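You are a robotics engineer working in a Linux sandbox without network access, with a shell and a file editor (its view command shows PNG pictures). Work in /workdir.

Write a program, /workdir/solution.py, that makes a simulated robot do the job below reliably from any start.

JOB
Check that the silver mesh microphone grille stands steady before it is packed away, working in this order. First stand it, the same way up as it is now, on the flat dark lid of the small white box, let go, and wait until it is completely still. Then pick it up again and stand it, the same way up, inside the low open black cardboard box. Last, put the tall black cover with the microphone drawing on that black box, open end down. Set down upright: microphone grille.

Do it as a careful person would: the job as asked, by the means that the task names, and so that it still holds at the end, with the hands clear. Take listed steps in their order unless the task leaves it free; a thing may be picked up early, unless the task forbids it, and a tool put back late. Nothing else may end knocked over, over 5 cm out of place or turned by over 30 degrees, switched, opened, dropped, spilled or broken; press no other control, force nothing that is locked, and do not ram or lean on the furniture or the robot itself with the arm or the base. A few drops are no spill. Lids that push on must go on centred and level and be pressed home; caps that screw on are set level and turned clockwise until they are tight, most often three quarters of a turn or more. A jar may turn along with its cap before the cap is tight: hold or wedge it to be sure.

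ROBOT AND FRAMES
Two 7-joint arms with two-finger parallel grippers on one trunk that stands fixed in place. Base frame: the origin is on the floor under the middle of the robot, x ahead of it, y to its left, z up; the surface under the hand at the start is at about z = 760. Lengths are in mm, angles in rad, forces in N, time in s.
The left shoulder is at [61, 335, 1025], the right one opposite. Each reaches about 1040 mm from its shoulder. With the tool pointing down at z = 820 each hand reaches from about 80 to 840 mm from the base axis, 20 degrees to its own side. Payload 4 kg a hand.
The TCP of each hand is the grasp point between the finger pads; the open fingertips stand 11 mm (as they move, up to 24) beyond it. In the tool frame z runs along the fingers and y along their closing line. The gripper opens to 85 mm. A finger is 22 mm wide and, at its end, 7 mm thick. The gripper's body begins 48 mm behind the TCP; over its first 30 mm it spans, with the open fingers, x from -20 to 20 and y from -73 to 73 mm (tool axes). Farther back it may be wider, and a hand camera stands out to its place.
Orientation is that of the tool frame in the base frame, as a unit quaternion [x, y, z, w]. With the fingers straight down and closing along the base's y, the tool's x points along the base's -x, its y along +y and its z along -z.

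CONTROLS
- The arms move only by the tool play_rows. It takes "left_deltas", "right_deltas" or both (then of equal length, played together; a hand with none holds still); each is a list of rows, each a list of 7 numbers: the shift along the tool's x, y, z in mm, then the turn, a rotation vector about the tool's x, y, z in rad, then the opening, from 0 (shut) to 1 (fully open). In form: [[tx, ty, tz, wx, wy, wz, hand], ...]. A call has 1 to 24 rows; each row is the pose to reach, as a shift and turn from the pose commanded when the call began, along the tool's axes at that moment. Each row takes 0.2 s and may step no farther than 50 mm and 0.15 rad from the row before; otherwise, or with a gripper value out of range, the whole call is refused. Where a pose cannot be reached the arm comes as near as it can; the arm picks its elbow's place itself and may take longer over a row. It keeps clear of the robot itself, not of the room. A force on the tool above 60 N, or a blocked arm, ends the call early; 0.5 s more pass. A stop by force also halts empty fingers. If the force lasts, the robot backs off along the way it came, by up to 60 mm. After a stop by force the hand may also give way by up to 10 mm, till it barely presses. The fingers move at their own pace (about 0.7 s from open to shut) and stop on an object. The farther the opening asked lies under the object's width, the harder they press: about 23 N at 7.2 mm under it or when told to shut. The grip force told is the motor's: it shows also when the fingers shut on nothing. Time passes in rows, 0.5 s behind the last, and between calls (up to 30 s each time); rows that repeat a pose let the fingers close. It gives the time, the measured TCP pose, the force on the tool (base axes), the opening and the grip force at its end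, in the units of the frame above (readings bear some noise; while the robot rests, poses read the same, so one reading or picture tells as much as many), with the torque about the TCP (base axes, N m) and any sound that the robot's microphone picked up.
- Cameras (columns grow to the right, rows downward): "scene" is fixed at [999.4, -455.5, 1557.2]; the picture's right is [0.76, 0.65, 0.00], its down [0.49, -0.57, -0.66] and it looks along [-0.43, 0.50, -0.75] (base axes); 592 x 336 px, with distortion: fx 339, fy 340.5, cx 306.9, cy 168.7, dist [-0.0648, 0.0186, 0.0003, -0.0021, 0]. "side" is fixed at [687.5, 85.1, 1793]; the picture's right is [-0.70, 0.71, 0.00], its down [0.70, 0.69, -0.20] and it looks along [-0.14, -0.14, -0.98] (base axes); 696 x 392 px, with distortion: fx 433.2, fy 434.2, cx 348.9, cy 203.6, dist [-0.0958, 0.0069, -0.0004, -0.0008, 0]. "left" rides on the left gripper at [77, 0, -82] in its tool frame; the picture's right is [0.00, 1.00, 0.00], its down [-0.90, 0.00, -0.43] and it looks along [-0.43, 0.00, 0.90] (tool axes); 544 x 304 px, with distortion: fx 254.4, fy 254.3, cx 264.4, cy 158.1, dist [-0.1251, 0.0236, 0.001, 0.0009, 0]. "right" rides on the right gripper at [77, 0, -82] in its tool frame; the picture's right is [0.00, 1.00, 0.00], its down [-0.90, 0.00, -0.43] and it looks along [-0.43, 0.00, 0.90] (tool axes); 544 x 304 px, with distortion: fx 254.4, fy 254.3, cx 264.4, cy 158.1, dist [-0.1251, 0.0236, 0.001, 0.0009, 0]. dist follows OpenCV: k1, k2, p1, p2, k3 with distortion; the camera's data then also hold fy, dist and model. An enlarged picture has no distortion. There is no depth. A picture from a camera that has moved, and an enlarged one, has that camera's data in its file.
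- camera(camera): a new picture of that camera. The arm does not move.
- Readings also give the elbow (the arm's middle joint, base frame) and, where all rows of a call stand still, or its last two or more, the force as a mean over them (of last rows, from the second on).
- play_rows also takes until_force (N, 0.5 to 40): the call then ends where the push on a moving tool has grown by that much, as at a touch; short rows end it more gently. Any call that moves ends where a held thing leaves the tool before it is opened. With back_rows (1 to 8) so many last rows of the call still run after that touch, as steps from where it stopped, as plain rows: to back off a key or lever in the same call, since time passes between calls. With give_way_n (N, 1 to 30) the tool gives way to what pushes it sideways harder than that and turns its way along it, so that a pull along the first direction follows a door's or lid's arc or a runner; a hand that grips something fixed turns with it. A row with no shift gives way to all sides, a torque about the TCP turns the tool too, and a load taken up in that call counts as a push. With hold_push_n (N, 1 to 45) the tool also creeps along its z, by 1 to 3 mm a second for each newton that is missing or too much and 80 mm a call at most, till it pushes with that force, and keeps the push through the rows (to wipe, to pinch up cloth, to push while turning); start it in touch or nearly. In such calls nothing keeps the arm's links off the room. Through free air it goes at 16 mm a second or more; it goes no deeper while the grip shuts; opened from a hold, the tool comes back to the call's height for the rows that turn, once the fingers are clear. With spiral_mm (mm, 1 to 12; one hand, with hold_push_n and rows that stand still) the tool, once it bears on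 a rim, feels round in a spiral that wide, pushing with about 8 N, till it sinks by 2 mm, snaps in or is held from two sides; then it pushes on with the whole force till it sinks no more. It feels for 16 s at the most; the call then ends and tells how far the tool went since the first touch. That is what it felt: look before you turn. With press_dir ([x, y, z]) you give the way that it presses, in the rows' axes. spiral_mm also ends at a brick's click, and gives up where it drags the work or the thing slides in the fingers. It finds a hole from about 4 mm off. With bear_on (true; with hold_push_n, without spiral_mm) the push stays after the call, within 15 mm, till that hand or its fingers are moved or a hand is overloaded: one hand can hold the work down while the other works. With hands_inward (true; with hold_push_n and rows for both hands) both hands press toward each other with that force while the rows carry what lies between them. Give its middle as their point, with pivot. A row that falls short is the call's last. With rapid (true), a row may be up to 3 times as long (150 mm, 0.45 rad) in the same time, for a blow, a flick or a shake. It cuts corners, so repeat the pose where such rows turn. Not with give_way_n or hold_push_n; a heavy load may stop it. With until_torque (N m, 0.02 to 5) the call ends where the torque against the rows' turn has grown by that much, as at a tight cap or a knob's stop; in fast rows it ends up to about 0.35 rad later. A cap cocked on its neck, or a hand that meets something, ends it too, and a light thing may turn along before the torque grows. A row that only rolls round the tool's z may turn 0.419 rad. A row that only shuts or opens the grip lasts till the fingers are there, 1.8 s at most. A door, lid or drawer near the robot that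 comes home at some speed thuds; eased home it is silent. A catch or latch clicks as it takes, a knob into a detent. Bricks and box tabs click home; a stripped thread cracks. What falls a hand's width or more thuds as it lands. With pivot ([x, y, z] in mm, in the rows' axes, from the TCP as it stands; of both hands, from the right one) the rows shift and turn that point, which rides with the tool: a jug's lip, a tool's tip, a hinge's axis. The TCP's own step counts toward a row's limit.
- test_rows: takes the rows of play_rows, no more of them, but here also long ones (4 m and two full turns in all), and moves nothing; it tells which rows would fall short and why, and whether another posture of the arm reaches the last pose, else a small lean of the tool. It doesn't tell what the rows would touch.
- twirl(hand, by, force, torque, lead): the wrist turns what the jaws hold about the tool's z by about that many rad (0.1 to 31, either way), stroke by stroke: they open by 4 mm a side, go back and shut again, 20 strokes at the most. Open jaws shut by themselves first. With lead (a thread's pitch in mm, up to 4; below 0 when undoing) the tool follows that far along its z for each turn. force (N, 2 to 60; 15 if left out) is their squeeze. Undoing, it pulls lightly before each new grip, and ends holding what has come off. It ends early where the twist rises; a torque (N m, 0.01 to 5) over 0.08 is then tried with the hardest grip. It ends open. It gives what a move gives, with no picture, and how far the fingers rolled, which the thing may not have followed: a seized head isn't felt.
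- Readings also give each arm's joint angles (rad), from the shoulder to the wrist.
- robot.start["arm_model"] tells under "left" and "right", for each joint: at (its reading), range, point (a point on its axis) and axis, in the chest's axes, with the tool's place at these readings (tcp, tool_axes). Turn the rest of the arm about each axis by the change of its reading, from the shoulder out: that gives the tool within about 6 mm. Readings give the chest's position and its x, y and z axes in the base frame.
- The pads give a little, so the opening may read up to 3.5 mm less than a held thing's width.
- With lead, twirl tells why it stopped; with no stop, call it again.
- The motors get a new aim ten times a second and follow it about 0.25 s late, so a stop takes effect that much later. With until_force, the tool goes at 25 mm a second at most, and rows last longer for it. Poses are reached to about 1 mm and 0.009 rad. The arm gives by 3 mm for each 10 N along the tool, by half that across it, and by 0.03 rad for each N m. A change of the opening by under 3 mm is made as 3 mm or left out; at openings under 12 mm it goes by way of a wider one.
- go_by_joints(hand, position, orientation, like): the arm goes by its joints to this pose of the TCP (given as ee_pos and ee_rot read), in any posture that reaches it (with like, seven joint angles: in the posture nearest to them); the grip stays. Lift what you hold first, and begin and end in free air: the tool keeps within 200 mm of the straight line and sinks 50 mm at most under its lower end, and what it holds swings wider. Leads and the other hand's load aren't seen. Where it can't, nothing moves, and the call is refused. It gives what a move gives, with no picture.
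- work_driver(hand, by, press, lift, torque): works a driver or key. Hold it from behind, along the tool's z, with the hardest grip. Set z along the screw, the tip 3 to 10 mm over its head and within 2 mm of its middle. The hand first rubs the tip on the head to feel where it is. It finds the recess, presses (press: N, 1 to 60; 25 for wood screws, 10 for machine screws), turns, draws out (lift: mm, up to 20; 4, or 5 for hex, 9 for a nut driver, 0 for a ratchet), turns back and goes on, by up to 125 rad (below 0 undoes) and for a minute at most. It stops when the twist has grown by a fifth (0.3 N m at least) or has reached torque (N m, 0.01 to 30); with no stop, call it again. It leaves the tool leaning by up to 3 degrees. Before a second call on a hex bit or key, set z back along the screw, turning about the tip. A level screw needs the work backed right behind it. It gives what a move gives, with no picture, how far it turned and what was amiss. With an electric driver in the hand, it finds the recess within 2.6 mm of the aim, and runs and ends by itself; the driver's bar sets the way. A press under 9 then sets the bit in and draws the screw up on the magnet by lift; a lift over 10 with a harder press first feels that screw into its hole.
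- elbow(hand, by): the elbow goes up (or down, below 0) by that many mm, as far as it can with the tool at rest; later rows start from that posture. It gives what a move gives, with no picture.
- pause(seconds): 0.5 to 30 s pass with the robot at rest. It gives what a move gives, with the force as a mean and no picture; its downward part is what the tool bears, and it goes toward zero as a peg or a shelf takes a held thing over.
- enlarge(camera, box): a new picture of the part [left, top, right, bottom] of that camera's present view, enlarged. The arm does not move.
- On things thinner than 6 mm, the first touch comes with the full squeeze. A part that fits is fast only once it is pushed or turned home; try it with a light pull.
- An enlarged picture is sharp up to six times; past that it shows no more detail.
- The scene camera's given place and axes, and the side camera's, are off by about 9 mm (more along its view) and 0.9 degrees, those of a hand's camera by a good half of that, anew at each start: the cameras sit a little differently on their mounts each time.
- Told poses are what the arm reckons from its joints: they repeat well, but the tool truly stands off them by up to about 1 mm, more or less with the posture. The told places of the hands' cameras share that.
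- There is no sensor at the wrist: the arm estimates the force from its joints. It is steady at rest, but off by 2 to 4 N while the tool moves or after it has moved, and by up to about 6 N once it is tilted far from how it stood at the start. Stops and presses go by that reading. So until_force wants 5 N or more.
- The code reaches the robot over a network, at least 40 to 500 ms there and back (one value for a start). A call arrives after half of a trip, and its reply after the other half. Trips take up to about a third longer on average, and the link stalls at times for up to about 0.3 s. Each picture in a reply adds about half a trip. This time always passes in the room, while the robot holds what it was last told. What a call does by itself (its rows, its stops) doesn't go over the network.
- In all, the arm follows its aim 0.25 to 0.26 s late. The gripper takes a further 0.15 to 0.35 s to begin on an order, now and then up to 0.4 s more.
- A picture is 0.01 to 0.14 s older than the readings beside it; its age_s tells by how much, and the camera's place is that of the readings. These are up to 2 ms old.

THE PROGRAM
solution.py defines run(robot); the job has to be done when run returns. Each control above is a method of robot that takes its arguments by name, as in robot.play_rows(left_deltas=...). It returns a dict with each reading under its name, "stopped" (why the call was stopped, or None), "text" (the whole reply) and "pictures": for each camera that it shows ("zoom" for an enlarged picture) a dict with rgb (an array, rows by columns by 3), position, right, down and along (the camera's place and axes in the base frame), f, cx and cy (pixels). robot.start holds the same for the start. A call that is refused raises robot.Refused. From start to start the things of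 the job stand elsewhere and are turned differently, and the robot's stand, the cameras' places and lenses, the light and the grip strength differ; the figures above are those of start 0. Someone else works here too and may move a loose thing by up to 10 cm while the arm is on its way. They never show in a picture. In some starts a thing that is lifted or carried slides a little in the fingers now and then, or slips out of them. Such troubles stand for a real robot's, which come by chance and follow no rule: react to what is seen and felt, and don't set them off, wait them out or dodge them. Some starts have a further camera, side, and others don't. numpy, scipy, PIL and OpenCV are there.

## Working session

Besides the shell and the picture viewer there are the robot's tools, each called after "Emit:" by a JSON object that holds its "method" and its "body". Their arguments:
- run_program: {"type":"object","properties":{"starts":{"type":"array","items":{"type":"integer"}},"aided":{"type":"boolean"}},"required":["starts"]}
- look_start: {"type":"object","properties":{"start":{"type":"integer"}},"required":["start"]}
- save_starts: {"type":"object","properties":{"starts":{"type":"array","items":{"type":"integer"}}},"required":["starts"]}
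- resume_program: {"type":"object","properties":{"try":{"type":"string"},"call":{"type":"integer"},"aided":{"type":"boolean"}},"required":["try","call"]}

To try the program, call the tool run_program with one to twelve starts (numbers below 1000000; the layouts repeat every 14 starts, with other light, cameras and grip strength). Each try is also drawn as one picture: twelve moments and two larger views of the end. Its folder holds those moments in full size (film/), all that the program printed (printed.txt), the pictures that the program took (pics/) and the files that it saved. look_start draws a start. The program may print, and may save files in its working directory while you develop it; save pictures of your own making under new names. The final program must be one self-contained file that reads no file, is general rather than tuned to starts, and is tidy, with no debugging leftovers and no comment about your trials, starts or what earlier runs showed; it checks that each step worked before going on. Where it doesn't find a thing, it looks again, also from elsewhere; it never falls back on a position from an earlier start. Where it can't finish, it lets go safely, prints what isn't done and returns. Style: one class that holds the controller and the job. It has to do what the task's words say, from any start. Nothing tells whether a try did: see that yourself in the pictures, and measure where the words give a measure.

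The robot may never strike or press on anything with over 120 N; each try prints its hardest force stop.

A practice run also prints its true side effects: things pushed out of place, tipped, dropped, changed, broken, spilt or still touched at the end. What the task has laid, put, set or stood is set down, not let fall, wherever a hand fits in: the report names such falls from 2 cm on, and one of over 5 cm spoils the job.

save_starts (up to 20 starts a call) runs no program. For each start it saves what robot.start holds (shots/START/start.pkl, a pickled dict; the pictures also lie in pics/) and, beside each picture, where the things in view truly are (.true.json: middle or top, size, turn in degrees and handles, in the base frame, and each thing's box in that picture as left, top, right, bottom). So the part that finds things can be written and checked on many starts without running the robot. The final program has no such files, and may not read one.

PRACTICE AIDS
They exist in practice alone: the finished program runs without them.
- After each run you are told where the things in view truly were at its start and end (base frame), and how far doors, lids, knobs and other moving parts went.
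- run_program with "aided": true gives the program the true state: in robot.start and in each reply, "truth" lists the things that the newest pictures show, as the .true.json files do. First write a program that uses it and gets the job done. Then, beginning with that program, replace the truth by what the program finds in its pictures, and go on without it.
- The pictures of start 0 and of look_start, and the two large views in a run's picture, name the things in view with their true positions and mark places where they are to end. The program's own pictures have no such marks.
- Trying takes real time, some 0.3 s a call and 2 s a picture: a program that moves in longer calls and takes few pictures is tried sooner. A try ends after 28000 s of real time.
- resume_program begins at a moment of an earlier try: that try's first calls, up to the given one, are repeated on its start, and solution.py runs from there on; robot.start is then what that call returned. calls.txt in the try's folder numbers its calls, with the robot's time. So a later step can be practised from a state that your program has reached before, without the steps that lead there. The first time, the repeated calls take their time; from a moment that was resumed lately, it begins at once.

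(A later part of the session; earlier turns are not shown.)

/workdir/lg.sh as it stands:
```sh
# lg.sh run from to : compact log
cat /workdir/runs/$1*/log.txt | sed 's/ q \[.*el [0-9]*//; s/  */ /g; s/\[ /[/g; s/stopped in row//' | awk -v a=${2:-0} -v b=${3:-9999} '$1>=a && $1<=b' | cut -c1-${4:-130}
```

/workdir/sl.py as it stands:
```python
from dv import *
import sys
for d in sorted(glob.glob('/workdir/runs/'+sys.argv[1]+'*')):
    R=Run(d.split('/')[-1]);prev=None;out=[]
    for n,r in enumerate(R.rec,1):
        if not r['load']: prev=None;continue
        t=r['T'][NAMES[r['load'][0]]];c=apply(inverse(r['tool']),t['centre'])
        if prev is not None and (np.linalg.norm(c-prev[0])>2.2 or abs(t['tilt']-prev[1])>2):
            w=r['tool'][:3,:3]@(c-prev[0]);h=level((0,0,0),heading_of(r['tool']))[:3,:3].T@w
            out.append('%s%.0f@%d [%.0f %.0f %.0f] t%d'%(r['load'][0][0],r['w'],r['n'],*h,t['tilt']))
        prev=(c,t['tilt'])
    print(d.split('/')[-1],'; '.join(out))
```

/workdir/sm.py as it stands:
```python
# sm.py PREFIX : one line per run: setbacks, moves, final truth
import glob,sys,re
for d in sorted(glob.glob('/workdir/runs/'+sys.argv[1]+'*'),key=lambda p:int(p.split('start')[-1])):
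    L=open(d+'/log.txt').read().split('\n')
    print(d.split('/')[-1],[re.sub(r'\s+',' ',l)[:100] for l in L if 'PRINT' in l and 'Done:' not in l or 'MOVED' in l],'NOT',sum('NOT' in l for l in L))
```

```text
truly, at the start (base frame, mm): microphone grille middle [483.0, 86.0, 787.0], turned -92.0 degrees; cable box lid middle [868.0, -88.0, 807.0], turned -112.0 degrees; microphone box top [893.0, 5.0, 764.0], turned -115.0 degrees; microphone box lid middle [478.0, -66.0, 823.0], turned -152.0 degrees; microphone box middle [893.0, 5.0, 785.0], turned -115.0 degrees; top c piano key middle [662.0, 46.0, 783.0], turned to -0.0 degrees (shut 0.0, open 4.0); high b piano key middle [671.0, 63.0, 783.0], turned to -0.0 degrees (shut 0.0, open 4.0); high a piano key middle [681.0, 83.0, 783.0], turned to -0.0 degrees (shut 0.0, open 4.0); high g piano key middle [693.0, 100.0, 783.0], turned to -0.0 degrees (shut 0.0, open 4.0); music keyboard cord middle [621.0, -87.0, 768.0]; high a sharp piano key middle [697.0, 58.0, 787.0], turned to -0.0 degrees (shut 0.0, open 4.0); high f piano key middle [709.0, 114.0, 783.0], turned to -0.0 degrees (shut 0.0, open 4.0); sticky note middle [834.0, 301.0, 1002.0], turned -112.0 degrees; high g sharp piano key middle [710.0, 75.0, 787.0], turned to -0.0 degrees (shut 0.0, open 4.0); high e piano key middle [720.0, 129.0, 783.0], turned to -0.0 degrees (shut 0.0, open 4.0); earphone case lid middle [430.0, 450.0, 779.0], turned to -0.0 degrees (shut 0.0, open 120.0)
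truly, at the end (base frame, mm): microphone grille middle [887.0, 14.0, 791.0], turned -61.0 degrees; cable box lid middle [868.0, -88.0, 807.0], turned -112.0 degrees; microphone box top [900.0, 8.0, 764.0], turned -115.0 degrees; microphone box lid middle [901.0, 7.0, 827.0], turned -115.0 degrees; microphone box middle [900.0, 8.0, 785.0], turned -115.0 degrees; high a piano key middle [681.0, 83.0, 783.0], turned to -0.0 degrees (shut 0.0, open 4.0); high g piano key middle [693.0, 100.0, 783.0], turned to -0.0 degrees (shut 0.0, open 4.0); high b piano key middle [671.0, 63.0, 783.0], turned to -0.0 degrees (shut 0.0, open 4.0); high f piano key middle [709.0, 114.0, 783.0], turned to -0.0 degrees (shut 0.0, open 4.0); high g sharp piano key middle [710.0, 75.0, 787.0], turned to -0.0 degrees (shut 0.0, open 4.0); high a sharp piano key middle [697.0, 58.0, 787.0], turned to -0.0 degrees (shut 0.0, open 4.0); top c piano key middle [662.0, 46.0, 783.0], turned to -0.0 degrees (shut 0.0, open 4.0); high f sharp piano key middle [722.0, 91.0, 787.0], turned to -0.0 degrees (shut 0.0, open 4.0); high e piano key middle [720.0, 129.0, 783.0], turned to -0.0 degrees (shut 0.0, open 4.0); high d piano key middle [730.0, 149.0, 783.0], turned to -0.0 degrees (shut 0.0, open 4.0); high d sharp piano key middle [746.0, 124.0, 787.0], turned to -0.0 degrees (shut 0.0, open 4.0)
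truly, parts that move: top c piano key turns from 0 (shut) to 4 (open) degrees: -0 at the start, -0 to -0 on the way, -0 at the end; high b piano key turns from 0 (shut) to 4 (open) degrees: -0 at the start, -0 to -0 on the way, -0 at the end; high a piano key turns from 0 (shut) to 4 (open) degrees: -0 at the start, -0 to -0 on the way, -0 at the end; high g piano key turns from 0 (shut) to 4 (open) degrees: -0 at the start, -0 to -0 on the way, -0 at the end; high a sharp piano key turns from 0 (shut) to 4 (open) degrees: -0 at the start, -0 to -0 on the way, -0 at the end; high f piano key turns from 0 (shut) to 4 (open) degrees: -0 at the start, -0 to -0 on the way, -0 at the end; high g sharp piano key turns from 0 (shut) to 4 (open) degrees: -0 at the start, -0 to -0 on the way, -0 at the end; high e piano key turns from 0 (shut) to 4 (open) degrees: -0 at the start, -0 to -0 on the way, -0 at the end
Done: the grille stood steady and is packed under its cover.

start 64: the program ran to its end; ended at 1507 s after 763 calls; force stops 0; side effects: none; picture: runs/038_start64/film.png
truly, at the start (base frame, mm): microphone grille middle [427.0, 273.0, 787.0], turned 162.0 degrees; cable box lid middle [918.0, -37.0, 807.0], turned -112.0 degrees; microphone box top [943.0, 55.0, 764.0], turned -115.0 degrees; microphone box lid middle [550.0, 43.0, 823.0], turned 99.0 degrees; microphone box middle [943.0, 55.0, 785.0], turned -115.0 degrees; music keyboard cord middle [671.0, -37.0, 768.0]; earphone case lid middle [480.0, 500.0, 779.0], turned to -0.0 degrees (shut 0.0, open 120.0); earphone case middle [480.0, 500.0, 766.0], turned -90.0 degrees
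truly, at the end (base frame, mm): microphone grille middle [402.0, 238.0, 783.0], turned 139.0 degrees; cable box lid middle [918.0, -37.0, 807.0], turned -112.0 degrees; microphone box top [943.0, 55.0, 764.0], turned -115.0 degrees; microphone box lid middle [550.0, 43.0, 823.0], turned 99.0 degrees; microphone box middle [943.0, 55.0, 785.0], turned -115.0 degrees; music keyboard cord middle [671.0, -37.0, 768.0]; top c piano key middle [712.0, 96.0, 783.0], turned to -0.0 degrees (shut 0.0, open 4.0); high b piano key middle [721.0, 114.0, 783.0], turned to -0.0 degrees (shut 0.0, open 4.0); high a sharp piano key middle [747.0, 108.0, 787.0], turned to -0.0 degrees (shut 0.0, open 4.0); high a piano key middle [731.0, 133.0, 783.0], turned to -0.0 degrees (shut 0.0, open 4.0); high g sharp piano key middle [760.0, 125.0, 787.0], turned to -0.0 degrees (shut 0.0, open 4.0); high g piano key middle [743.0, 150.0, 783.0], turned to -0.0 degrees (shut 0.0, open 4.0); high f sharp piano key middle [772.0, 141.0, 787.0], turned to -0.0 degrees (shut 0.0, open 4.0); high f piano key middle [759.0, 165.0, 783.0], turned to -0.0 degrees (shut 0.0, open 4.0); wooden palm rest middle [823.0, 81.0, 770.0], turned -124.0 degrees; high e piano key middle [770.0, 179.0, 783.0], turned to -0.0 degrees (shut 0.0, open 4.0)
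truly, parts that move: earphone case lid turns from 0 (shut) to 120 (open) degrees: -0 at the start, -0 to -0 on the way, -0 at the end; top c piano key turns from 0 (shut) to 4 (open) degrees: -0 at the start, -0 to -0 on the way, -0 at the end; high b piano key turns from 0 (shut) to 4 (open) degrees: -0 at the start, -0 to -0 on the way, -0 at the end; high a piano key turns from 0 (shut) to 4 (open) degrees: -0 at the start, -0 to -0 on the way, -0 at the end; high g piano key turns from 0 (shut) to 4 (open) degrees: -0 at the start, -0 to -0 on the way, -0 at the end; high a sharp piano key turns from 0 (shut) to 4 (open) degrees: -0 at the start, -0 to -0 on the way, -0 at the end; high g sharp piano key turns from 0 (shut) to 4 (open) degrees: -0 at the start, -0 to -0 on the way, -0 at the end; high f sharp piano key turns from 0 (shut) to 4 (open) degrees: -0 at the start, -0 to -0 on the way, -0 at the end
Setback: the hand did not get up: stopped in row 5 (left hand): the held thing left the tool; the commanded pose is now the measured one
Setback: the grille was not found
Setback: the grille was not found
Setback: the grille was not found
Setback: the grille was not found
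Setback: the grille was not found
Setback: the grille was not found
Not done: standing the grille on the white box; standing the grille in the black box; putting the cover on the black box

start 65: the program ran to its end; ended at 272 s after 177 calls; force stops 0; side effects: none; picture: runs/038_start65/film.png
truly, at the start (base frame, mm): microphone grille middle [411.0, 166.0, 787.0], turned 38.0 degrees; cable box lid middle [868.0, -87.0, 807.0], turned -112.0 degrees; microphone box top [893.0, 5.0, 764.0], turned -115.0 degrees; microphone box lid middle [473.0, -135.0, 823.0], turned 152.0 degrees; microphone box middle [893.0, 5.0, 785.0], turned -115.0 degrees; earphone case lid middle [430.0, 450.0, 779.0], turned to -0.0 degrees (shut 0.0, open 120.0); earphone case middle [430.0, 450.0, 766.0], turned -90.0 degrees; music keyboard cord middle [621.0, -87.0, 768.0]; high a piano key middle [681.0, 83.0, 783.0], turned to -0.0 degrees (shut 0.0, open 4.0); high b piano key middle [671.0, 64.0, 783.0], turned to -0.0 degrees (shut 0.0, open 4.0); top c piano key middle [662.0, 46.0, 783.0], turned to -0.0 degrees (shut 0.0, open 4.0); mouse pad middle [653.0, 334.0, 761.0], turned -118.0 degrees; high g piano key middle [693.0, 100.0, 783.0], turned to -0.0 degrees (shut 0.0, open 4.0); high f piano key middle [709.0, 115.0, 783.0], turned to -0.0 degrees (shut 0.0, open 4.0); high a sharp piano key middle [697.0, 58.0, 787.0], turned to -0.0 degrees (shut 0.0, open 4.0); sticky note middle [834.0, 302.0, 1002.0], turned -112.0 degrees
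truly, at the end (base frame, mm): microphone grille middle [883.0, 12.0, 791.0], turned 81.0 degrees; cable box lid middle [868.0, -88.0, 807.0], turned -112.0 degrees; microphone box top [897.0, 6.0, 764.0], turned -115.0 degrees; microphone box lid middle [897.0, 6.0, 827.0], turned -115.0 degrees; microphone box middle [897.0, 6.0, 785.0], turned -115.0 degrees; high a piano key middle [681.0, 83.0, 783.0], turned to -0.0 degrees (shut 0.0, open 4.0); high g piano key middle [693.0, 100.0, 783.0], turned to -0.0 degrees (shut 0.0, open 4.0); high b piano key middle [671.0, 64.0, 783.0], turned to -0.0 degrees (shut 0.0, open 4.0); high a sharp piano key middle [697.0, 58.0, 787.0], turned to -0.0 degrees (shut 0.0, open 4.0); high g sharp piano key middle [710.0, 75.0, 787.0], turned to -0.0 degrees (shut 0.0, open 4.0); top c piano key middle [662.0, 46.0, 783.0], turned to -0.0 degrees (shut 0.0, open 4.0); high f piano key middle [709.0, 115.0, 783.0], turned to -0.0 degrees (shut 0.0, open 4.0); high f sharp piano key middle [722.0, 91.0, 787.0], turned to -0.0 degrees (shut 0.0, open 4.0); high e piano key middle [720.0, 129.0, 783.0], turned to -0.0 degrees (shut 0.0, open 4.0); high d piano key middle [730.0, 149.0, 783.0], turned to -0.0 degrees (shut 0.0, open 4.0); high d sharp piano key middle [746.0, 124.0, 787.0], turned to -0.0 degrees (shut 0.0, open 4.0)
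truly, parts that move: earphone case lid turns from 0 (shut) to 120 (open) degrees: -0 at the start, -0 to -0 on the way, -0 at the end; high a piano key turns from 0 (shut) to 4 (open) degrees: -0 at the start, -0 to -0 on the way, -0 at the end; high b piano key turns from 0 (shut) to 4 (open) degrees: -0 at the start, -0 to -0 on the way, -0 at the end; top c piano key turns from 0 (shut) to 4 (open) degrees: -0 at the start, -0 to -0 on the way, -0 at the end; high g piano key turns from 0 (shut) to 4 (open) degrees: -0 at the start, -0 to -0 on the way, -0 at the end; high f piano key turns from 0 (shut) to 4 (open) degrees: -0 at the start, -0 to -0 on the way, -0 at the end; high a sharp piano key turns from 0 (shut) to 4 (open) degrees: -0 at the start, -0 to -0 on the way, -0 at the end; high e piano key turns from 0 (shut) to 4 (open) degrees: -0 at the start, -0 to -0 on the way, -0 at the end
Done: the grille stood steady and is packed under its cover.
```

```bash
cd /workdir; ls; wc -l src/*.py; cat src/d_robot.py
```

```text
__pycache__
aided2.py
b1.py
b2.py
b2.sh
b3.py
b4.py
b5.py
b6.py
base.py
cal.py
dv.py
e1.py
ed.py
exp8.py
exp9.py
h1.py
h10.py
h2.py
h3.py
h4.py
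h5.py
h6.py
h7.py
h8.py
h9.py
keep_016_dev.py
kin.py
lg.sh
lib.py
mk.sh
mkload.py
mkres.py
mont.py
o1.txt
o2.txt
pics
q1.py
runs
shots
sl.py
sm.py
solution.py
src
src_024
src_026
st.py
st2.py
st3.py
st4.py
start0
t1.py
t2.py
t3.py
t4.py
t5.py
t6.py
tst1.sh
tst2.sh
tst3.sh
v
   78 src/a_geometry.py
   71 src/b_shapes.py
  275 src/c_vision.py
  623 src/d_robot.py
   17 src/x1.py
   29 src/x2.py
   21 src/y_drop.py
   45 src/z_dev.py
 1159 total


# ---------------------------------------------------------------- the arm and its grasps

SHOULDER = np.array([61.0, 335.0, 1025.0])
UPPER_ARM, FOREARM, HAND = 421.0, 314.0, 310.0
FULLY_OPEN = 85.0
CRUISE = 970.0
FAR_SIDE = 640.0
TILTS = (55, 60, 50, 65, 45, 70)
BOX_FLOOR = 4.0
BAND = 24.0
FALL_HEIGHTS = np.array([0, 17, 34, 51])
SEAT_HEIGHT = {WHITE_BOX.name: WHITE_BOX.size[2], BLACK_BOX.name: BOX_FLOOR}
DESK_MIDDLE, DESK_REACH = np.array([610.0, 20.0, DESK]), (450, 420)
LOOKOUTS = (((420, 150, 1090), -110, 20), ((380, 20, 1080), -55, 35), ((370, 130, 1070), 15, 30),
            ((640, -130, 1020), -5, 55), ((600, 40, 1040), -25, 52))
HANGING_BY_CORNER = aimed((-61, 0, 130), 0, 107)
HAND_OUTLINE = np.array([(0, y, z) for z, half in ((20, 42), (-20, 50), (-50, 70), (-80, 70), (-120, 45), (-170, 45))
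                         for y in (-half, 0, half)])


def strain(tool):
    """Zero where the left arm, elbow up, holds this tool pose with ease and safety; else roughly by how much not."""
    wrist = apply(tool, (0, 0, -HAND))
    span = np.linalg.norm(wrist - SHOULDER)
    out = (wrist - SHOULDER) / span
    raised = (UP - out * out[2]) / np.linalg.norm(out[:2])
    along = (UPPER_ARM ** 2 - FOREARM ** 2 + span ** 2) / (2 * span)
    forearm = (span - along) * out - raised * np.sqrt(max(0, UPPER_ARM ** 2 - along ** 2))
    bend = np.degrees(np.arccos(forearm @ tool[:3, 2] / np.linalg.norm(forearm)))
    askew = abs(heading_of(tool) - bearing(tool)) if place(tool)[0] > FAR_SIDE + 80 else 0
    excess = (span - 715, 300 - span, 190 - wrist[0], 3 * (bend - 100), 3 * (abs(heading_of(tool) + 60) - 95),
              3 * (askew - 30))
    return np.maximum(excess, 0).sum()


def clearance(tool, thing, at):
    """About how near the hand comes to a box."""
    outside = np.abs(apply(inverse(at) @ tool, HAND_OUTLINE) - thing.size[2] / 2 * UP) - thing.size / 2 - 20 * UP
    return np.linalg.norm(np.maximum(outside, 0), axis=1).min()


def standoff(tool, back, up, right=0):
    """A pose drawn back from another, along its level heading."""
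    return shifted(tool, apply(level((0, 0, 0), heading_of(tool)), (-back, -right, up)))


def close_by(a, b):
    return np.linalg.norm((place(a) - place(b))[:2]) < 170 and np.linalg.norm(turn_between(a, b)) < 30


def facing_away(at):
    """The same box pose, with its x axis pointing away from the shoulder."""
    return at if at[:3, 0] @ (place(at) - SHOULDER) > 0 else at @ level((0, 0, 0), 180)


def bearing(at):
    """The heading from the shoulder to a pose."""
    dx, dy, _ = place(at) - SHOULDER
    return np.degrees(np.arctan2(dy, dx))


def band_grasp(tilt):
    """The tool's pose, in the grille's frame, with the pads on its widest part."""
    return aimed((0, 0, BAND - 1), 0, tilt) @ pose((0, 0, -8.7))


def collar_grasp(tilt):
    """The pads on the grille's collar, their lowest corners just under its lower edge."""
    return aimed((1, 0, 45), 0, tilt) @ pose((11, 0, -23.7))


def cover_grasp(tilt):
    """The pads on the cover's sides, reaching over its near top edge."""
    return aimed((-COVER.size[0] / 2, 0, COVER.size[2]), 0, tilt) @ pose((0, 0, 26))


class GrillePacker:
    """The controller and the job.  A step that goes wrong raises RuntimeError and is tried anew."""

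    def __init__(self, robot):
        self.robot = robot
        self.state = dict(robot.start)
        self.aim = {hand: self.tool(hand) for hand in ('left', 'right')}
        self.opening = FULLY_OPEN
        self.first_picture = robot.start['pictures']['left']
        first_view = make_view(self.first_picture, pose())
        blank_fingers(first_view, self.tool(), self.state['left_grip_width'])
        self.mount = inverse(self.tool()) @ first_view.told
        self.mount_error = pose()
        self.desk_tint = first_view.desk_tone[1]
        self.calibration_views = [first_view]
        self.overview = []
        self.known = {}
        self.unsettled = set()
        self.load = None
        self.troubles = RuntimeError, ValueError, robot.Refused

    # ------------------------------------------------------------ moving

    def call(self, control, **arguments):
        reply = getattr(self.robot, control)(**arguments)
        self.state.update(reply)
        return reply

    def tool(self, hand='left'):
        return pose(self.state[hand + '_ee_pos'], np.degrees(Rotation.from_quat(self.state[hand + '_ee_rot']).as_rotvec()))

    def rows(self, poses, hand='left'):
        opening = self.opening / FULLY_OPEN if hand == 'left' else 1.0
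        aim = self.aim[hand]
        return {hand + '_deltas': [np.r_[place(inverse(aim) @ p), np.radians(turn_between(aim, p)), opening].tolist()
                                   for p in poses]}

    def try_move(self, target, step=40, turn=7, hand='left', **options):
        """Goes straight to a pose, so many mm and degrees a row at most; tells whether it got there."""
        start = self.aim[hand]
        count = int(np.ceil(max(apart(start, target) / step, np.linalg.norm(turn_between(start, target)) / turn, 1)))
        way = [between(start, target, (i + 1) / count) for i in range(count)]
        for first in range(0, count, 24):
            leg = way[first:first + 24]
            stopped = self.call('play_rows', **self.rows(leg, hand), **options)['stopped']
            if not stopped and apart(self.tool(hand), leg[-1]) > 2.5:
                self.call('pause', seconds=1)
            tool = self.tool(hand)
            if stopped or apart(tool, leg[-1]) > 4 or np.linalg.norm(turn_between(tool, leg[-1])) > 2:
                self.aim[hand] = tool
                return False
            self.aim[hand] = between(leg[-1], tool, 0.4)
        return True

    def move(self, target, **options):
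        if not self.try_move(target, **options) and (self.state['stopped'] or not self.try_move(target, **options)):
            raise RuntimeError('the hand did not get through: %s' % (self.state['stopped'] or 'out of reach'))

    def grip(self, opening):
        self.opening = opening
        self.call('play_rows', **self.rows([self.aim['left']]))
        return self.state['left_grip_width']

    def rise(self, height=CRUISE):
        """Goes up to a height, and a little back where straight up is out of reach."""
        aim = self.aim['left']
        climb = height - place(aim)[2]
        if climb > 2:
            self.try_move(min((standoff(aim, back * climb, climb) for back in (0, 0.15, 0.3)), key=strain))
            if self.state['stopped']:
                raise RuntimeError('the hand did not get up: %s' % self.state['stopped'])

    def carry(self, target):
        """Goes up, across and down to a pose; unless it is close by, over all that stands on the desk."""
        start = self.aim['left']
        height = max(place(start)[2], place(target)[2], 0 if close_by(start, target) else CRUISE)
        self.rise(height)
        step = self.load.pace if self.load else 30
        self.move(shifted(target, (height - place(target)[2]) * UP), step=step, turn=6)
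        if place(target)[2] < height - 2:
            self.move(target, step=step)

    def swing(self, target):
        """Takes the empty hand to a pose, the arm ending with elbow up and wrist unwound."""
        if strain(target) > 25:
            raise RuntimeError('the place is out of safe reach')
        if close_by(self.aim['left'], target):
            return self.carry(target)
        self.withdraw()
        over = standoff(target, max(place(target)[0] - FAR_SIDE, 0), max(CRUISE + 20 - place(target)[2], 0))
        like = [-np.radians(bearing(over @ pose((0, 0, -HAND)))), 0.6, 0, 1.7, 0, 0, 0]
        try:
            self.call('go_by_joints', hand='left', position=place(over).tolist(), like=like,
                      orientation=Rotation.from_matrix(over[:3, :3]).as_quat().tolist())
            self.aim['left'] = self.tool()
        except self.robot.Refused:
            self.move(over)
        if apart(self.aim['left'], target) > 3:
            self.move(target)

    def withdraw(self):
        """Takes the hand up, and back from the crowded far side of the desk."""
        self.rise()
        x, _, z = place(self.aim['left'])
        if x > FAR_SIDE + 20:
            self.move(shifted(self.aim['left'], (FAR_SIDE - x, 0.4 * (x - FAR_SIDE), max(CRUISE + 20 - z, 0))))

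    # ------------------------------------------------------------ looking

    def look(self, points=None, at_load=False):
        """A view from the hand, enlarged round the given points; fingers and load are left out, unless looked at."""
        width, height = self.first_picture['rgb'].shape[1::-1]
        half = np.array([width, height]) / 2
        zoom = 1
        if points is not None:
            points = apply(inverse(self.tool() @ self.mount @ self.mount_error), points)
            pixels = cv2.projectPoints(points, np.zeros(3), np.zeros(3), lens_of(self.first_picture),
                                       np.array(self.first_picture['dist']))[0][:, 0]
            zoom = np.clip(np.min(2 * half / (np.ptp(pixels, axis=0) * 1.15 + 10)), 1, 6)
        if zoom < 1.3:
            picture = self.call('camera', camera='left')['pictures']['left']
        else:
            middle = np.clip((pixels.min(0) + pixels.max(0)) / 2, half / zoom, 2 * half - half / zoom)
            box = [int(n) for n in (*(middle - half / zoom), *(middle + half / zoom))]
            picture = self.call('enlarge', camera='left', box=box)['pictures']['zoom']
        view = make_view(picture, self.mount_error, self.desk_tint)
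        if not at_load:
            blank_fingers(view, self.tool(), self.state['left_grip_width'])
            if self.load:
                blank(view, apply(self.tool() @ self.load.held, self.load.thing.edges.reshape(-1, 3) * 1.04))
        return view

    def calibrate(self, views):
        self.calibration_views += views
        self.mount_error = mount_error(self.calibration_views)
        for view in self.calibration_views:
            view.camera = view.told @ self.mount_error

    def survey(self, sidestep=0):
        self.overview = [] if self.known or sidestep else self.calibration_views[:1]
        self.grip(FULLY_OPEN)
        views = []
        for position, heading, tilt in LOOKOUTS:
            self.swing(aimed(np.add(position, (0, sidestep, 0)), heading, tilt))
            views.append(self.look())
        self.overview += views
        self.calibrate(views if len(self.calibration_views) < 12 else [])

    def examine(self, thing, guess):
        """Measures a thing in a close view of where it is thought to be; its pose, or None."""
        view = self.look(apply(guess, thing.corners))
        found = refine_widely(thing, guess, [view], np.array([1.5, 1.5, 0, 0, 0, 0 if thing.round else 1.5]), 4)
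        found = refine_grille(found, view) if thing is GRILLE else found
        if not recognised(thing, found, view):
            return None
        self.known[thing.name] = found
        return found

    def spot(self, thing, guess, reach=120):
        """Looks from where the hand is for a thing within reach of a guess; its pose, or None."""
        if lean_of(guess) > 1:
            return self.examine(thing, guess)
        for candidate in candidates(thing, [self.look()], place(guess), (reach, reach), 6)[:3]:
            turn = (heading_of(candidate) - heading_of(guess) + 90) % 180 - 90
            found = self.examine(thing, level(place(candidate), heading_of(guess) + (0 if thing.round else turn)))
            if found is not None:
                return found
        return None

    def search(self, thing):
        """Looks the whole desk over, from ever other places, until the thing is recognised."""
        for sidestep in (0, 60, -60):
            if sidestep or not self.overview:
                self.survey(sidestep)
            heights = FALL_HEIGHTS if thing is GRILLE and (sidestep or thing.name in self.unsettled) else 0
            for guess in candidates(thing, self.overview, DESK_MIDDLE, DESK_REACH, 8, heights)[:4]:
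                view = max(self.overview[-len(LOOKOUTS):], key=lambda v: edge_merit(thing, guess[None], [v])[0])
                self.swing(view.told @ inverse(self.mount))
                found = self.spot(thing, guess, 18)
                if found is not None:
                    return found
        raise RuntimeError('the %s was not found' % thing.name)

    def find(self, thing, viewpoint):
        """Goes to viewpoint(the thing's pose) and measures the thing from there."""
        guess = self.known[thing.name]
        if thing.name in self.unsettled:
            self.survey()
            guess = fallen(thing, guess, self.overview)
        for _ in range(4):
            guess = self.search(thing) if guess is None else guess
            self.swing(viewpoint(guess))
            found = self.spot(thing, guess)
            if found is None:
                self.overview = []
            elif apart(found, guess) < 15:
                return found
            guess = found
        raise RuntimeError('the %s does not stay in sight' % thing.name)

    def fit_load(self, thing, guess):
        """Close views of a thing in the fingers, and the pose that fits them best."""
        views = [self.look(apply(guess, part), at_load=True) for part in (thing.corners, *thing.details)]
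        freedom = np.array([1.5, 0.7, 1.5, 0, 2, 0 if thing.round else 0.5])
        found = refine_widely(thing, guess, views, freedom, (3, 1, 3, 1, 4, 1))
        _, clear, miss = match(thing, found, views[0])
        if clear < 0.9 * thing.least_clarity or miss > 0.7:
            raise RuntimeError('the %s does not show in the fingers' % thing.name)
        return views, refine(thing, found, views, freedom / 2)

    def still_holds(self):
        return abs(self.state['left_grip_width'] - self.load.width) < 6 and self.state['left_grasp_force'] > 1.5

    def check_load(self):
        """Tells where the load is, allowing for any slide in the fingers since it was taken."""
        load = self.load
        for _ in range(2):
            if not self.still_holds():
                raise RuntimeError('the %s slipped out' % load.thing.name)
            guess = self.tool() @ load.held @ load.fit_bias
            views, found = self.fit_load(load.thing, guess)
            if shift_in_view(load.thing, guess, found, views[0]) < (1.1 if load.thing.round else 1.5):
< truncated lines 373-390 >
...       raise RuntimeError('the %s is not gripped' % thing.name)
        at = shifted(at, -place(inverse(self.tool()) @ at)[1] * self.tool()[:3, 1])
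        views, fit = self.fit_load(thing, at)
        at = refine(thing, at, views, (1.5, 0.7, 0, 0, 0, 0 if thing.round else 0.5))
        self.load = SimpleNamespace(thing=thing, held=inverse(self.tool()) @ at, fit_bias=inverse(at) @ fit,
                                    width=width, origin=at, grasp=self.tool(), release=release, pace=pace)
        self.move(shifted(self.tool(), 11 * UP), step=6)
        if place(self.check_load())[2] < place(at)[2] + 4:
            raise RuntimeError('the %s did not come up' % thing.name)

    def holding(self, at):
        """The tool pose that puts the load at a pose."""
        return at @ inverse(self.load.held)

    def glance(self, box, goal, back, up, right):
        """Measures a box anew, from a place where the load does not hide it."""
        self.carry(standoff(self.holding(goal), back, up, right))
        self.check_load()
        at = self.spot(box, self.known[box.name])
        if at is None:
            raise RuntimeError('the %s is gone from its place' % box.name)
        return at

    def still_there(self, box):
        """Tells whether what shows of a box beside the load is where it was."""
        at = self.known[box.name]
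        view = self.look(apply(at, box.corners))
        seen = refine(box, at, [view], (1.5, 1.5, 0, 0, 0, 0.7))
        return recognised(box, seen, view, 0.12) and apart(seen, at) < 3

    def confirm(self, box, goal_on, height):
        """The grille's goal on a box, once the box has been seen twice in the same place."""
        at = self.known[box.name]
        if apart(self.tool(), at) < 200 and self.still_there(box):
            return goal_on(at)
        for _ in range(4):
            self.carry(standoff(self.holding(goal_on(at)), 80, height))
            self.check_load()
            if self.still_there(box):
                return goal_on(at)
            before, at = at, self.glance(box, goal_on(at), 130, height + 30, 110)
            if apart(at, before) < 3:
                return goal_on(at)
        raise RuntimeError('the %s keeps moving' % box.name)

    def set_down(self, at, height):
        """Lowers the grille from some height over its place till it is felt to stand there, and lets go."""
        over = shifted(at, height * UP)
        for _ in range(3):
            self.carry(self.holding(over))
            if apart(self.check_load(), over) > 2.5:
                self.move(self.holding(over), step=5, turn=2)
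            if self.try_move(self.holding(shifted(at, 11 * UP)), step=10, turn=3, until_force=8):
                self.check_load()
                if self.try_move(self.holding(shifted(at, -9 * UP)), step=2.5, turn=2, until_force=5):
                    continue
            felt = self.check_load()
            if abs(place(felt)[2] - place(at)[2]) < 5 and lean_of(felt) < 10:
                return self.let_go(level(place(felt), heading_of(at)))
        raise RuntimeError('the grille did not come down on its place')

    def let_go(self, at):
        self.known[self.load.thing.name] = at
        self.grip(self.load.release)
        self.load = None
        self.move(shifted(self.aim['left'], 25 * UP), step=8)

    # ------------------------------------------------------------ the job

    def rests_at(self, box, grille):
        """Tells whether the grille is on the white box's lid, or on the black box's floor."""
        x, y, z = np.abs(apply(inverse(self.known[box.name]) @ grille, BAND * UP) - (SEAT_HEIGHT[box.name] + BAND) * UP)
        return x < box.size[0] / 2 - 15 and y < box.size[1] / 2 - 15 and z < 12

    def stands_at(self, box, grille):
        return grille is not None and self.rests_at(box, grille) and lean_of(grille) < 8

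    def plan_grille(self, at, grasp, goal):
        """The grille's pose, turned to the heading best for taking it to a goal, and the grasp."""
        def cost(option):
            heading, tilt = option
            tool = turned(at, heading) @ grasp(tilt)
            crowding = sum(max(0, 30 - clearance(tool, thing, self.known[thing.name])) for thing in in_the_way)
            strains = strain(tool) + strain(standoff(tool, 50, CRUISE - place(tool)[2])) + strain(goal @ grasp(tilt))
            return 5 * strains + 10 * crowding + abs(heading - heading_of(goal)) + 3 * abs(tilt - TILTS[0])

        boxes = WHITE_BOX, BLACK_BOX
        in_the_way = (COVER,) if any(self.rests_at(box, at) for box in boxes) else (COVER, *boxes)
        heading, tilt = min(product(heading_of(goal) + np.arange(-130, 70, 10), TILTS), key=cost)
        return turned(at, heading), grasp(tilt)

    def find_grille(self, goal):
        def viewpoint(at):
            tool = np.matmul(*self.plan_grille(straightened(GRILLE, at), band_grasp, goal))
            return standoff(tool, 50, CRUISE - 15 - place(tool)[2])

        at = self.find(GRILLE, viewpoint)
        if self.rests_at(BLACK_BOX, at) and lean_of(at) > 1:
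            self.tip_upright(at, goal)
            at = self.find(GRILLE, viewpoint)
        return settled(at, DESK + BOX_FLOOR * self.rests_at(BLACK_BOX, at), DESK + WHITE_BOX.size[2])

    def tip_upright(self, at, goal):
        """Rights a grille that leans on a wall of the black box, with the shut fingertips in its collar."""
        top = straightened(GRILLE, at)
        dipped = standoff(np.matmul(*self.plan_grille(top, collar_grasp, goal)), -2, 7)
        push = (apply(at, BAND * UP) - place(top)) * (1.2, 1.2, 0) + (DESK + BOX_FLOOR - place(top)[2]) * UP
        self.grip(0)
        self.carry(shifted(dipped, 25 * UP))
        for target in (dipped, shifted(dipped, push)):
            self.try_move(target, step=3, until_force=6)
        self.move(shifted(self.aim['left'], 25 * UP), step=8)
        self.grip(FULLY_OPEN)
        self.find_box(BLACK_BOX)
        self.unsettled.add(GRILLE.name)

    def take_grille(self, at, goal, by_collar):
        """Takes the grille by its widest part, or by its collar, which leaves the fingers above the black box."""
        if by_collar:
            self.take(GRILLE, *self.plan_grille(at, collar_grasp, goal), 48, width=31.4, squeeze=4, release=38.4, pace=5)
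        else:
            self.take(GRILLE, *self.plan_grille(at, band_grasp, goal), 66, width=47.4, squeeze=4, release=64.4, pace=28)
        self.unsettled.discard(GRILLE.name)

    def find_box(self, box):
        return self.find(box, lambda at: standoff(aimed(place(at), bearing(at), TILTS[0]), 100, 180))

    def stand_on_lid(self):
        def on_lid(box):
            return level(place(box) + WHITE_BOX.size[2] * UP, bearing(box))

        goal = on_lid(self.find_box(WHITE_BOX))
        self.calibrate([self.look()])
        at = self.find_grille(goal)
        self.take_grille(at, goal, by_collar=self.rests_at(BLACK_BOX, at))
        self.set_down(self.confirm(WHITE_BOX, on_lid, 35), 25)
        self.move(standoff(self.aim['left'], 40, 40), step=20)
        self.wait_till_still(self.known[GRILLE.name])

    def wait_till_still(self, goal):
        before = None
        for _ in range(8):
            self.call('pause', seconds=2)
            now = self.spot(GRILLE, goal, 36)
            if not self.stands_at(WHITE_BOX, now):
                break
            if before is not None and apart(before, now) < 0.4:
                return
            before = now
        raise RuntimeError('the grille does not stand still on the lid')

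    def stand_in_box(self):
        def in_box(box):
            return facing_away(box) @ pose((-15, 0, BOX_FLOOR))

        goal = in_box(self.find_box(BLACK_BOX))
        at = self.find_grille(goal)
        inside = self.rests_at(BLACK_BOX, at)
        if not inside and not self.stands_at(WHITE_BOX, at):
            self.stand_on_lid()
            at = self.find_grille(goal)
        self.take_grille(at, goal, by_collar=True)
        goal = in_box(self.known[BLACK_BOX.name]) if inside else self.confirm(BLACK_BOX, in_box, 60)
        self.set_down(goal, max(place(self.tool() @ self.load.held)[2] - place(goal)[2], 12))
        self.grip(FULLY_OPEN)
        self.find_box(BLACK_BOX)
        self.calibrate([self.look()])
        if not self.stands_at(BLACK_BOX, self.spot(GRILLE, self.known[GRILLE.name], 36)):
            raise RuntimeError('the grille does not stand in the black box')

    def plan_cover(self, at, box):
        """The cover's pose, turned to the end best for taking it to the box, and the grasp."""
        def cost(option):
            grasp = cover_grasp(option[1])
            tool = option[0] @ grasp
            strains = strain(tool) + strain(standoff(tool, 20, 120)) + strain(shifted(box @ grasp, 70 * UP))
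            return strains + abs(option[1] - TILTS[0])

        at, tilt = min(product((at, at @ level((0, 0, 0), 180)), TILTS), key=cost)
        return at, cover_grasp(tilt)

    def covered(self):
        """Tells whether the cover stands level and all the way down where the black box is."""
        box = facing_away(self.known[BLACK_BOX.name])
        seat = box @ pose(BOX_FLOOR * UP)
        self.swing(standoff(seat @ cover_grasp(TILTS[0]), 50, 95))
        view = self.look(apply(seat, COVER.corners))
        cover = refine_widely(COVER, seat, [view], np.array([3, 2, 2, 1, 1, 1.5]), 2)
        top = apply(inverse(seat) @ cover, COVER.size[2] * UP) - COVER.size[2] * UP
        open_box = refine(BLACK_BOX, box, [view], (4, 4, 0, 0, 0, 2))
        still_open = match(BLACK_BOX, open_box, view)[1] > match(COVER, cover, view)[1] - 0.15
        return (recognised(COVER, cover, view) and not still_open
                and np.all(np.abs(top) < (15, 12, 6)) and lean_of(cover) < 5)

    def cover_box(self):
        if COVER.name not in self.unsettled:
            self.find_box(BLACK_BOX)
        elif apart(self.known[COVER.name], self.known[BLACK_BOX.name]) < 60 and self.covered():
            return
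        box = facing_away(self.known[BLACK_BOX.name])
        found = self.find(COVER, lambda at: standoff(np.matmul(*self.plan_cover(at, box)), 20, 120))
        self.take(COVER, *self.plan_cover(found, box), FULLY_OPEN, width=70.2, squeeze=2.7, release=FULLY_OPEN, pace=22)
        for tries in range(4):
            seen = self.glance(BLACK_BOX, box, 100, 100, 210)
            if tries or apart(seen, box) > 4:
                box = facing_away(seen)
            self.carry(standoff(self.holding(box), 100, 100))
            self.check_load()
            self.move(self.holding(shifted(box, 72 * UP)), step=self.load.pace)
            if self.fit_cover(box):
                break
            self.move(shifted(self.aim['left'], (place(box)[2] + 72 - place(self.check_load())[2]) * UP), step=8)
        else:
            raise RuntimeError('the cover does not go over the box')
        self.unsettled.add(COVER.name)
        self.let_go(box)
        if not self.covered():
            raise RuntimeError('the cover does not sit on the box')

    def fit_cover(self, box):
        """Hooks the leaning cover over a corner of the box, levels it and slides it home; tells whether it went."""
        corner = np.array([-56, -31, 0.0])

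        def at(x, y, z, roll=0, pitch=0):
            return self.holding(box @ pose(corner + (x, y, BLACK_BOX.size[2] + z), (roll, -pitch, 0)) @ pose(-corner))

        self.move(at(-4, -3, 9, 7, 4), step=8, turn=2)
        self.check_load()
        held = self.load.held
        for stage in ((-4, -3, -5, 7, 4), (3, -3, -5, 7, 4), (2.5, -3, -5, 7), (2.5, 3, -5, 7), (2.2, 2.4, -5), (2, 2, -16)):
            if not self.try_move(at(*stage), step=2.5, turn=1, until_force=7):
                return False
        self.check_load()
        if apart(held, self.load.held) > 4:
            return False
        self.try_move(at(2, 2, BOX_FLOOR - BLACK_BOX.size[2] - 4), step=4, turn=1, until_force=6)
        return place(self.check_load())[2] < DESK + BOX_FLOOR + 3

    def put_back(self):
        """Stands the load where it stood; one that has swung in the fingers is rolled upright over its far edge."""
        load = self.load
        try:
            self.check_load()
        except RuntimeError:
            if load.thing is COVER:
                load.held = inverse(HANGING_BY_CORNER)
                self.check_load()
        swing = turn_between(load.origin, load.grasp @ load.held)[1]
        edge = pose((load.thing.size[0] / 2, 0, 0))
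        way = [self.holding(load.origin @ edge @ pose(turn=(0, lean, 0)) @ inverse(edge)) for lean in (*np.arange(swing, 0, -8), 0)]
        way = [shifted(load.grasp, place(tool) - place(load.grasp)) for tool in way]
        if np.linalg.norm((place(self.tool()) - place(way[0]))[:2]) > 15:
            self.carry(shifted(way[0], 60 * UP))
        for tool in way:
            self.try_move(shifted(tool, -2 * UP), step=5, turn=3, until_force=6)
        self.let_go(load.origin)

    def recover(self):
        """Puts back a load that is still held, or notes where it was lost, and takes the hand clear."""
        self.call('pause', seconds=1)
        if self.load and self.still_holds():
            with suppress(RuntimeError):
                self.put_back()
        if self.load:
            lost = self.tool() @ self.load.held
            self.known[self.load.thing.name] = level((*place(lost)[:2], DESK + FALL_HEIGHTS.mean()), heading_of(lost))
            self.unsettled.add(self.load.thing.name)
        self.load = None
        self.grip(max(self.opening, min(self.state['left_grip_width'] + 7, FULLY_OPEN)))
        self.try_move(shifted(self.aim['left'], 30 * UP), step=10)
        self.grip(FULLY_OPEN)

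    def attempt(self, step):
        for _ in range(7):
            try:
                step()
                return True
            except self.troubles as trouble:
                print('Setback:', trouble)
                with suppress(*self.troubles):
                    self.recover()
        return False

    def prepare(self):
        self.move(aimed((420, -400, 1330), 160, -45), hand='right')
        for thing in (WHITE_BOX, BLACK_BOX, COVER, GRILLE):
            if thing.name not in self.known:
                self.search(thing)

    def run(self):
        steps = ((self.prepare, 'finding the things'),
                 (self.stand_on_lid, 'standing the grille on the white box'),
                 (self.stand_in_box, 'standing the grille in the black box'),
                 (self.cover_box, 'putting the cover on the black box'))
        for number, (step, _) in enumerate(steps):
            if not self.attempt(step):
                print('Not done:', '; '.join(name for _, name in steps[number:]))
                break
        else:
            print('Done: the grille stood steady and is packed under its cover.')
        with suppress(*self.troubles):
            self.withdraw()


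def run(robot):
    GrillePacker(robot).run()
```

```bash
cd /workdir; python sm.py 038; python sl.py 038; sh lg.sh 038_start60 20 50 220
```

```text
038_start54 [' 86 144.1 PRINT Setback: the hand did not get through: stopped in row 7 (left hand): the held thing ', '163 251.1 PRINT Setback: the cover does not show in the fingers'] NOT 0
038_start55 [] NOT 0
038_start56 [] NOT 0
038_start57 [] NOT 0
038_start58 [] NOT 0
038_start59 [] NOT 0
038_start60 [' 45 120.0 PRINT Setback: the hand did not get up: stopped in row 5 (left hand): the held thing left ', '164 401.9 PRINT Setback: the grille was not found', '283 675.8 PRINT Setback: the grille was not found', '403 966.5 PRINT Setback: the grille was not found', '522 1250.9 PRINT Setback: the grille was not found', '641 1536.2 PRINT Setback: the grille was not found', '761 1829.2 PRINT Setback: the grille was not found', '765 1839.3 PRINT Not done: standing the grille on the white box; standing the grille in the black bo'] NOT 222
038_start61 [] NOT 0
038_start62 [] NOT 0
038_start63 [] NOT 0
038_start64 [' 45 98.4 PRINT Setback: the hand did not get up: stopped in row 5 (left hand): the held thing left t', '164 329.8 PRINT Setback: the grille was not found', '283 552.9 PRINT Setback: the grille was not found', '402 786.9 PRINT Setback: the grille was not found', '521 1030.7 PRINT Setback: the grille was not found', '640 1264.7 PRINT Setback: the grille was not found', '759 1501.5 PRINT Setback: the grille was not found', '763 1507.4 PRINT Not done: standing the grille on the white box; standing the grille in the black bo'] NOT 222
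038_start65 [] NOT 0
038_start54 c70@161 [-52 -2 -39] t49; c70@232 [-0 -2 0] t8; c70@241 [0 -1 -0] t1
038_start55 c70@137 [-1 -1 -1] t8; c70@146 [0 0 0] t1
038_start56 c70@141 [-1 0 -1] t8; c70@153 [1 -0 1] t1
038_start57 c69@134 [0 -1 -0] t8; c69@143 [0 0 -0] t0
038_start58 c70@141 [1 0 -0] t8; c70@150 [-0 -1 0] t0
038_start59 c70@133 [-2 1 -4] t3; c70@141 [0 -2 0] t8; c70@153 [0 1 0] t1
038_start60 
038_start61 g30@88 [1 1 -2] t1; c70@140 [1 -1 -1] t8; c70@152 [-0 -0 0] t0
038_start62 g47@59 [-0 0 0] t0; c70@141 [-2 -0 -1] t8; c70@153 [1 -0 1] t2
038_start63 c70@137 [-1 1 0] t8; c70@149 [1 -1 1] t0; c70@174 [-0 1 -1] t8; c70@183 [1 0 0] t0
038_start64 
038_start65 g46@49 [-2 -1 -2] t3; g46@54 [-3 0 -2] t3; c70@130 [-3 1 -1] t4; c70@139 [-0 -2 -0] t1; c70@147 [1 1 0] t9; c70@159 [0 -0 -0] t1
 21 61.4 see cover pic 11 [540.9 -153.2 760. ] err [-2.1 1.8 0. 0.2 0. 0. ] m 1.00 0.71 0.00
 22 77.1 go_b [368.8 129.7 1070.2] az 15 t 30 F [-0.1, 1.6, -2.6] w 85.2 0.1 
 24 77.1 see grille pic 13 [354.8 57. 760. ] err [-1.2 0. 0.5 0. 0. 0. ] m 1.00 0.79 0.00
 24 77.1 ===== stand_on_lid
 25 84.8 go_b [663.2 1.7 989.5] az -29 t 55 F [-0.3, -0.4, -1.7] w 85.2 0.1 
 26 86.8 play [827.7 -87. 941.1] az -29 t 55 F [-1.1, -1.2, -1.5] w 85.2 0.0 
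 28 86.8 see white box pic 15 [914.2 -136. 760. ] err [-3.8 2. 0. 0.1 0. 0. ] m 1.00 0.53 0.00
 29 86.8 cal [-0.15, -1.81, -12.02] [0.08, 0.13, -0.04]
 30 91.7 play [827.6 -86.6 968.6] az -29 t 55 F [0.1, -0.6, -1.8] w 85.2 0.0 
 31 94.0 play [639.6 -12.5 990.8] az -29 t 55 F [-2.2, -0.2, -0.6] w 85.2 0.1 
 32 100.2 go_b [363.8 113.4 990.4] az -99 t 55 F [-1.5, -1.7, -0.4] w 85.2 0.1 
 33 101.5 play [363.3 113.6 954.2] az -99 t 55 F [-0.1, -2.0, 0.0] w 85.2 0.0 
 35 101.5 see grille pic 18 [354.8 59.4 760. ] err [-1.2 2.4 0.5 0. 0. 0. ] m 1.00 0.80 0.00
 36 105.7 play [363.5 113.7 954.5] az -99 t 55 F [-0.1, -2.2, -0.1] w 66.4 0.1 
 37 107.9 play [357. 77.2 837.3] az -99 t 55 F [-0.3, -2.0, -0.6] w 66.4 0.0 
 38 107.9 see grille pic 19 [354.8 59. 760. ] err [-1.2 2. 0.5 0. 0. 0. ] m 1.00 0.79 0.00
 39 112.1 play [355.6 65.9 788.4] az -99 t 55 F [-1.1, -2.9, -0.5] w 66.4 0.1 
 40 112.1 see grille pic 20 [354.9 58.6 760. ] err [-1.1 1.6 0.5 0. 0. 0. ] m 1.00 0.77 0.00
 41 114.9 play [355.6 66.1 788.6] az -99 t 55 F [-0.7, -2.7, -0.8] w 46.0 17.2 
 43 117.2 play [355.7 65.8 799.5] az -99 t 55 F [1.1, -1.1, -2.0] w 46.0 17.1 
 44 117.2 load grille pic 22 [353.7 57.9 770.9] err [-1.3 0.9 -0.6 0. 0.1 0. ] shift [0. 0. 0.] [0. 0. 0.]
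 45 120.0 play [355.2 66.1 969.9] az -99 t 55 F [0.4, -1.0, -0.7] w 43.2 0.0 STOP  5 (left hand): the held thing left the tool; the commanded pose is now the ['heard: thud']
 45 120.0 PRINT Setback: the hand did not get up:  5 (left hand): the held thing left the tool; the commanded pose is now the measured one
 46 121.9 paus [355.2 66.1 969.9] az -99 t 55 F [-1.1, -0.9, -0.2] w 43.2 0.0 ['heard: thud']
 47 123.6 play [355.2 66.1 969.9] az -99 t 55 F [-1.0, -0.9, -0.3] w 50.4 0.0 
 48 125.1 play [355.4 66.6 1000. ] az -99 t 54 F [-0.7, -2.2, -0.5] w 50.4 0.1 
 49 126.9 play [355.4 66.5 999.8] az -99 t 55 F [-0.4, -2.5, -0.4] w 85.2 0.0 
 50 132.2 go_b [663.1 2. 990.7] az -29 t 55 F [0.5, -0.4, -1.5] w 85.2 0.0 
```

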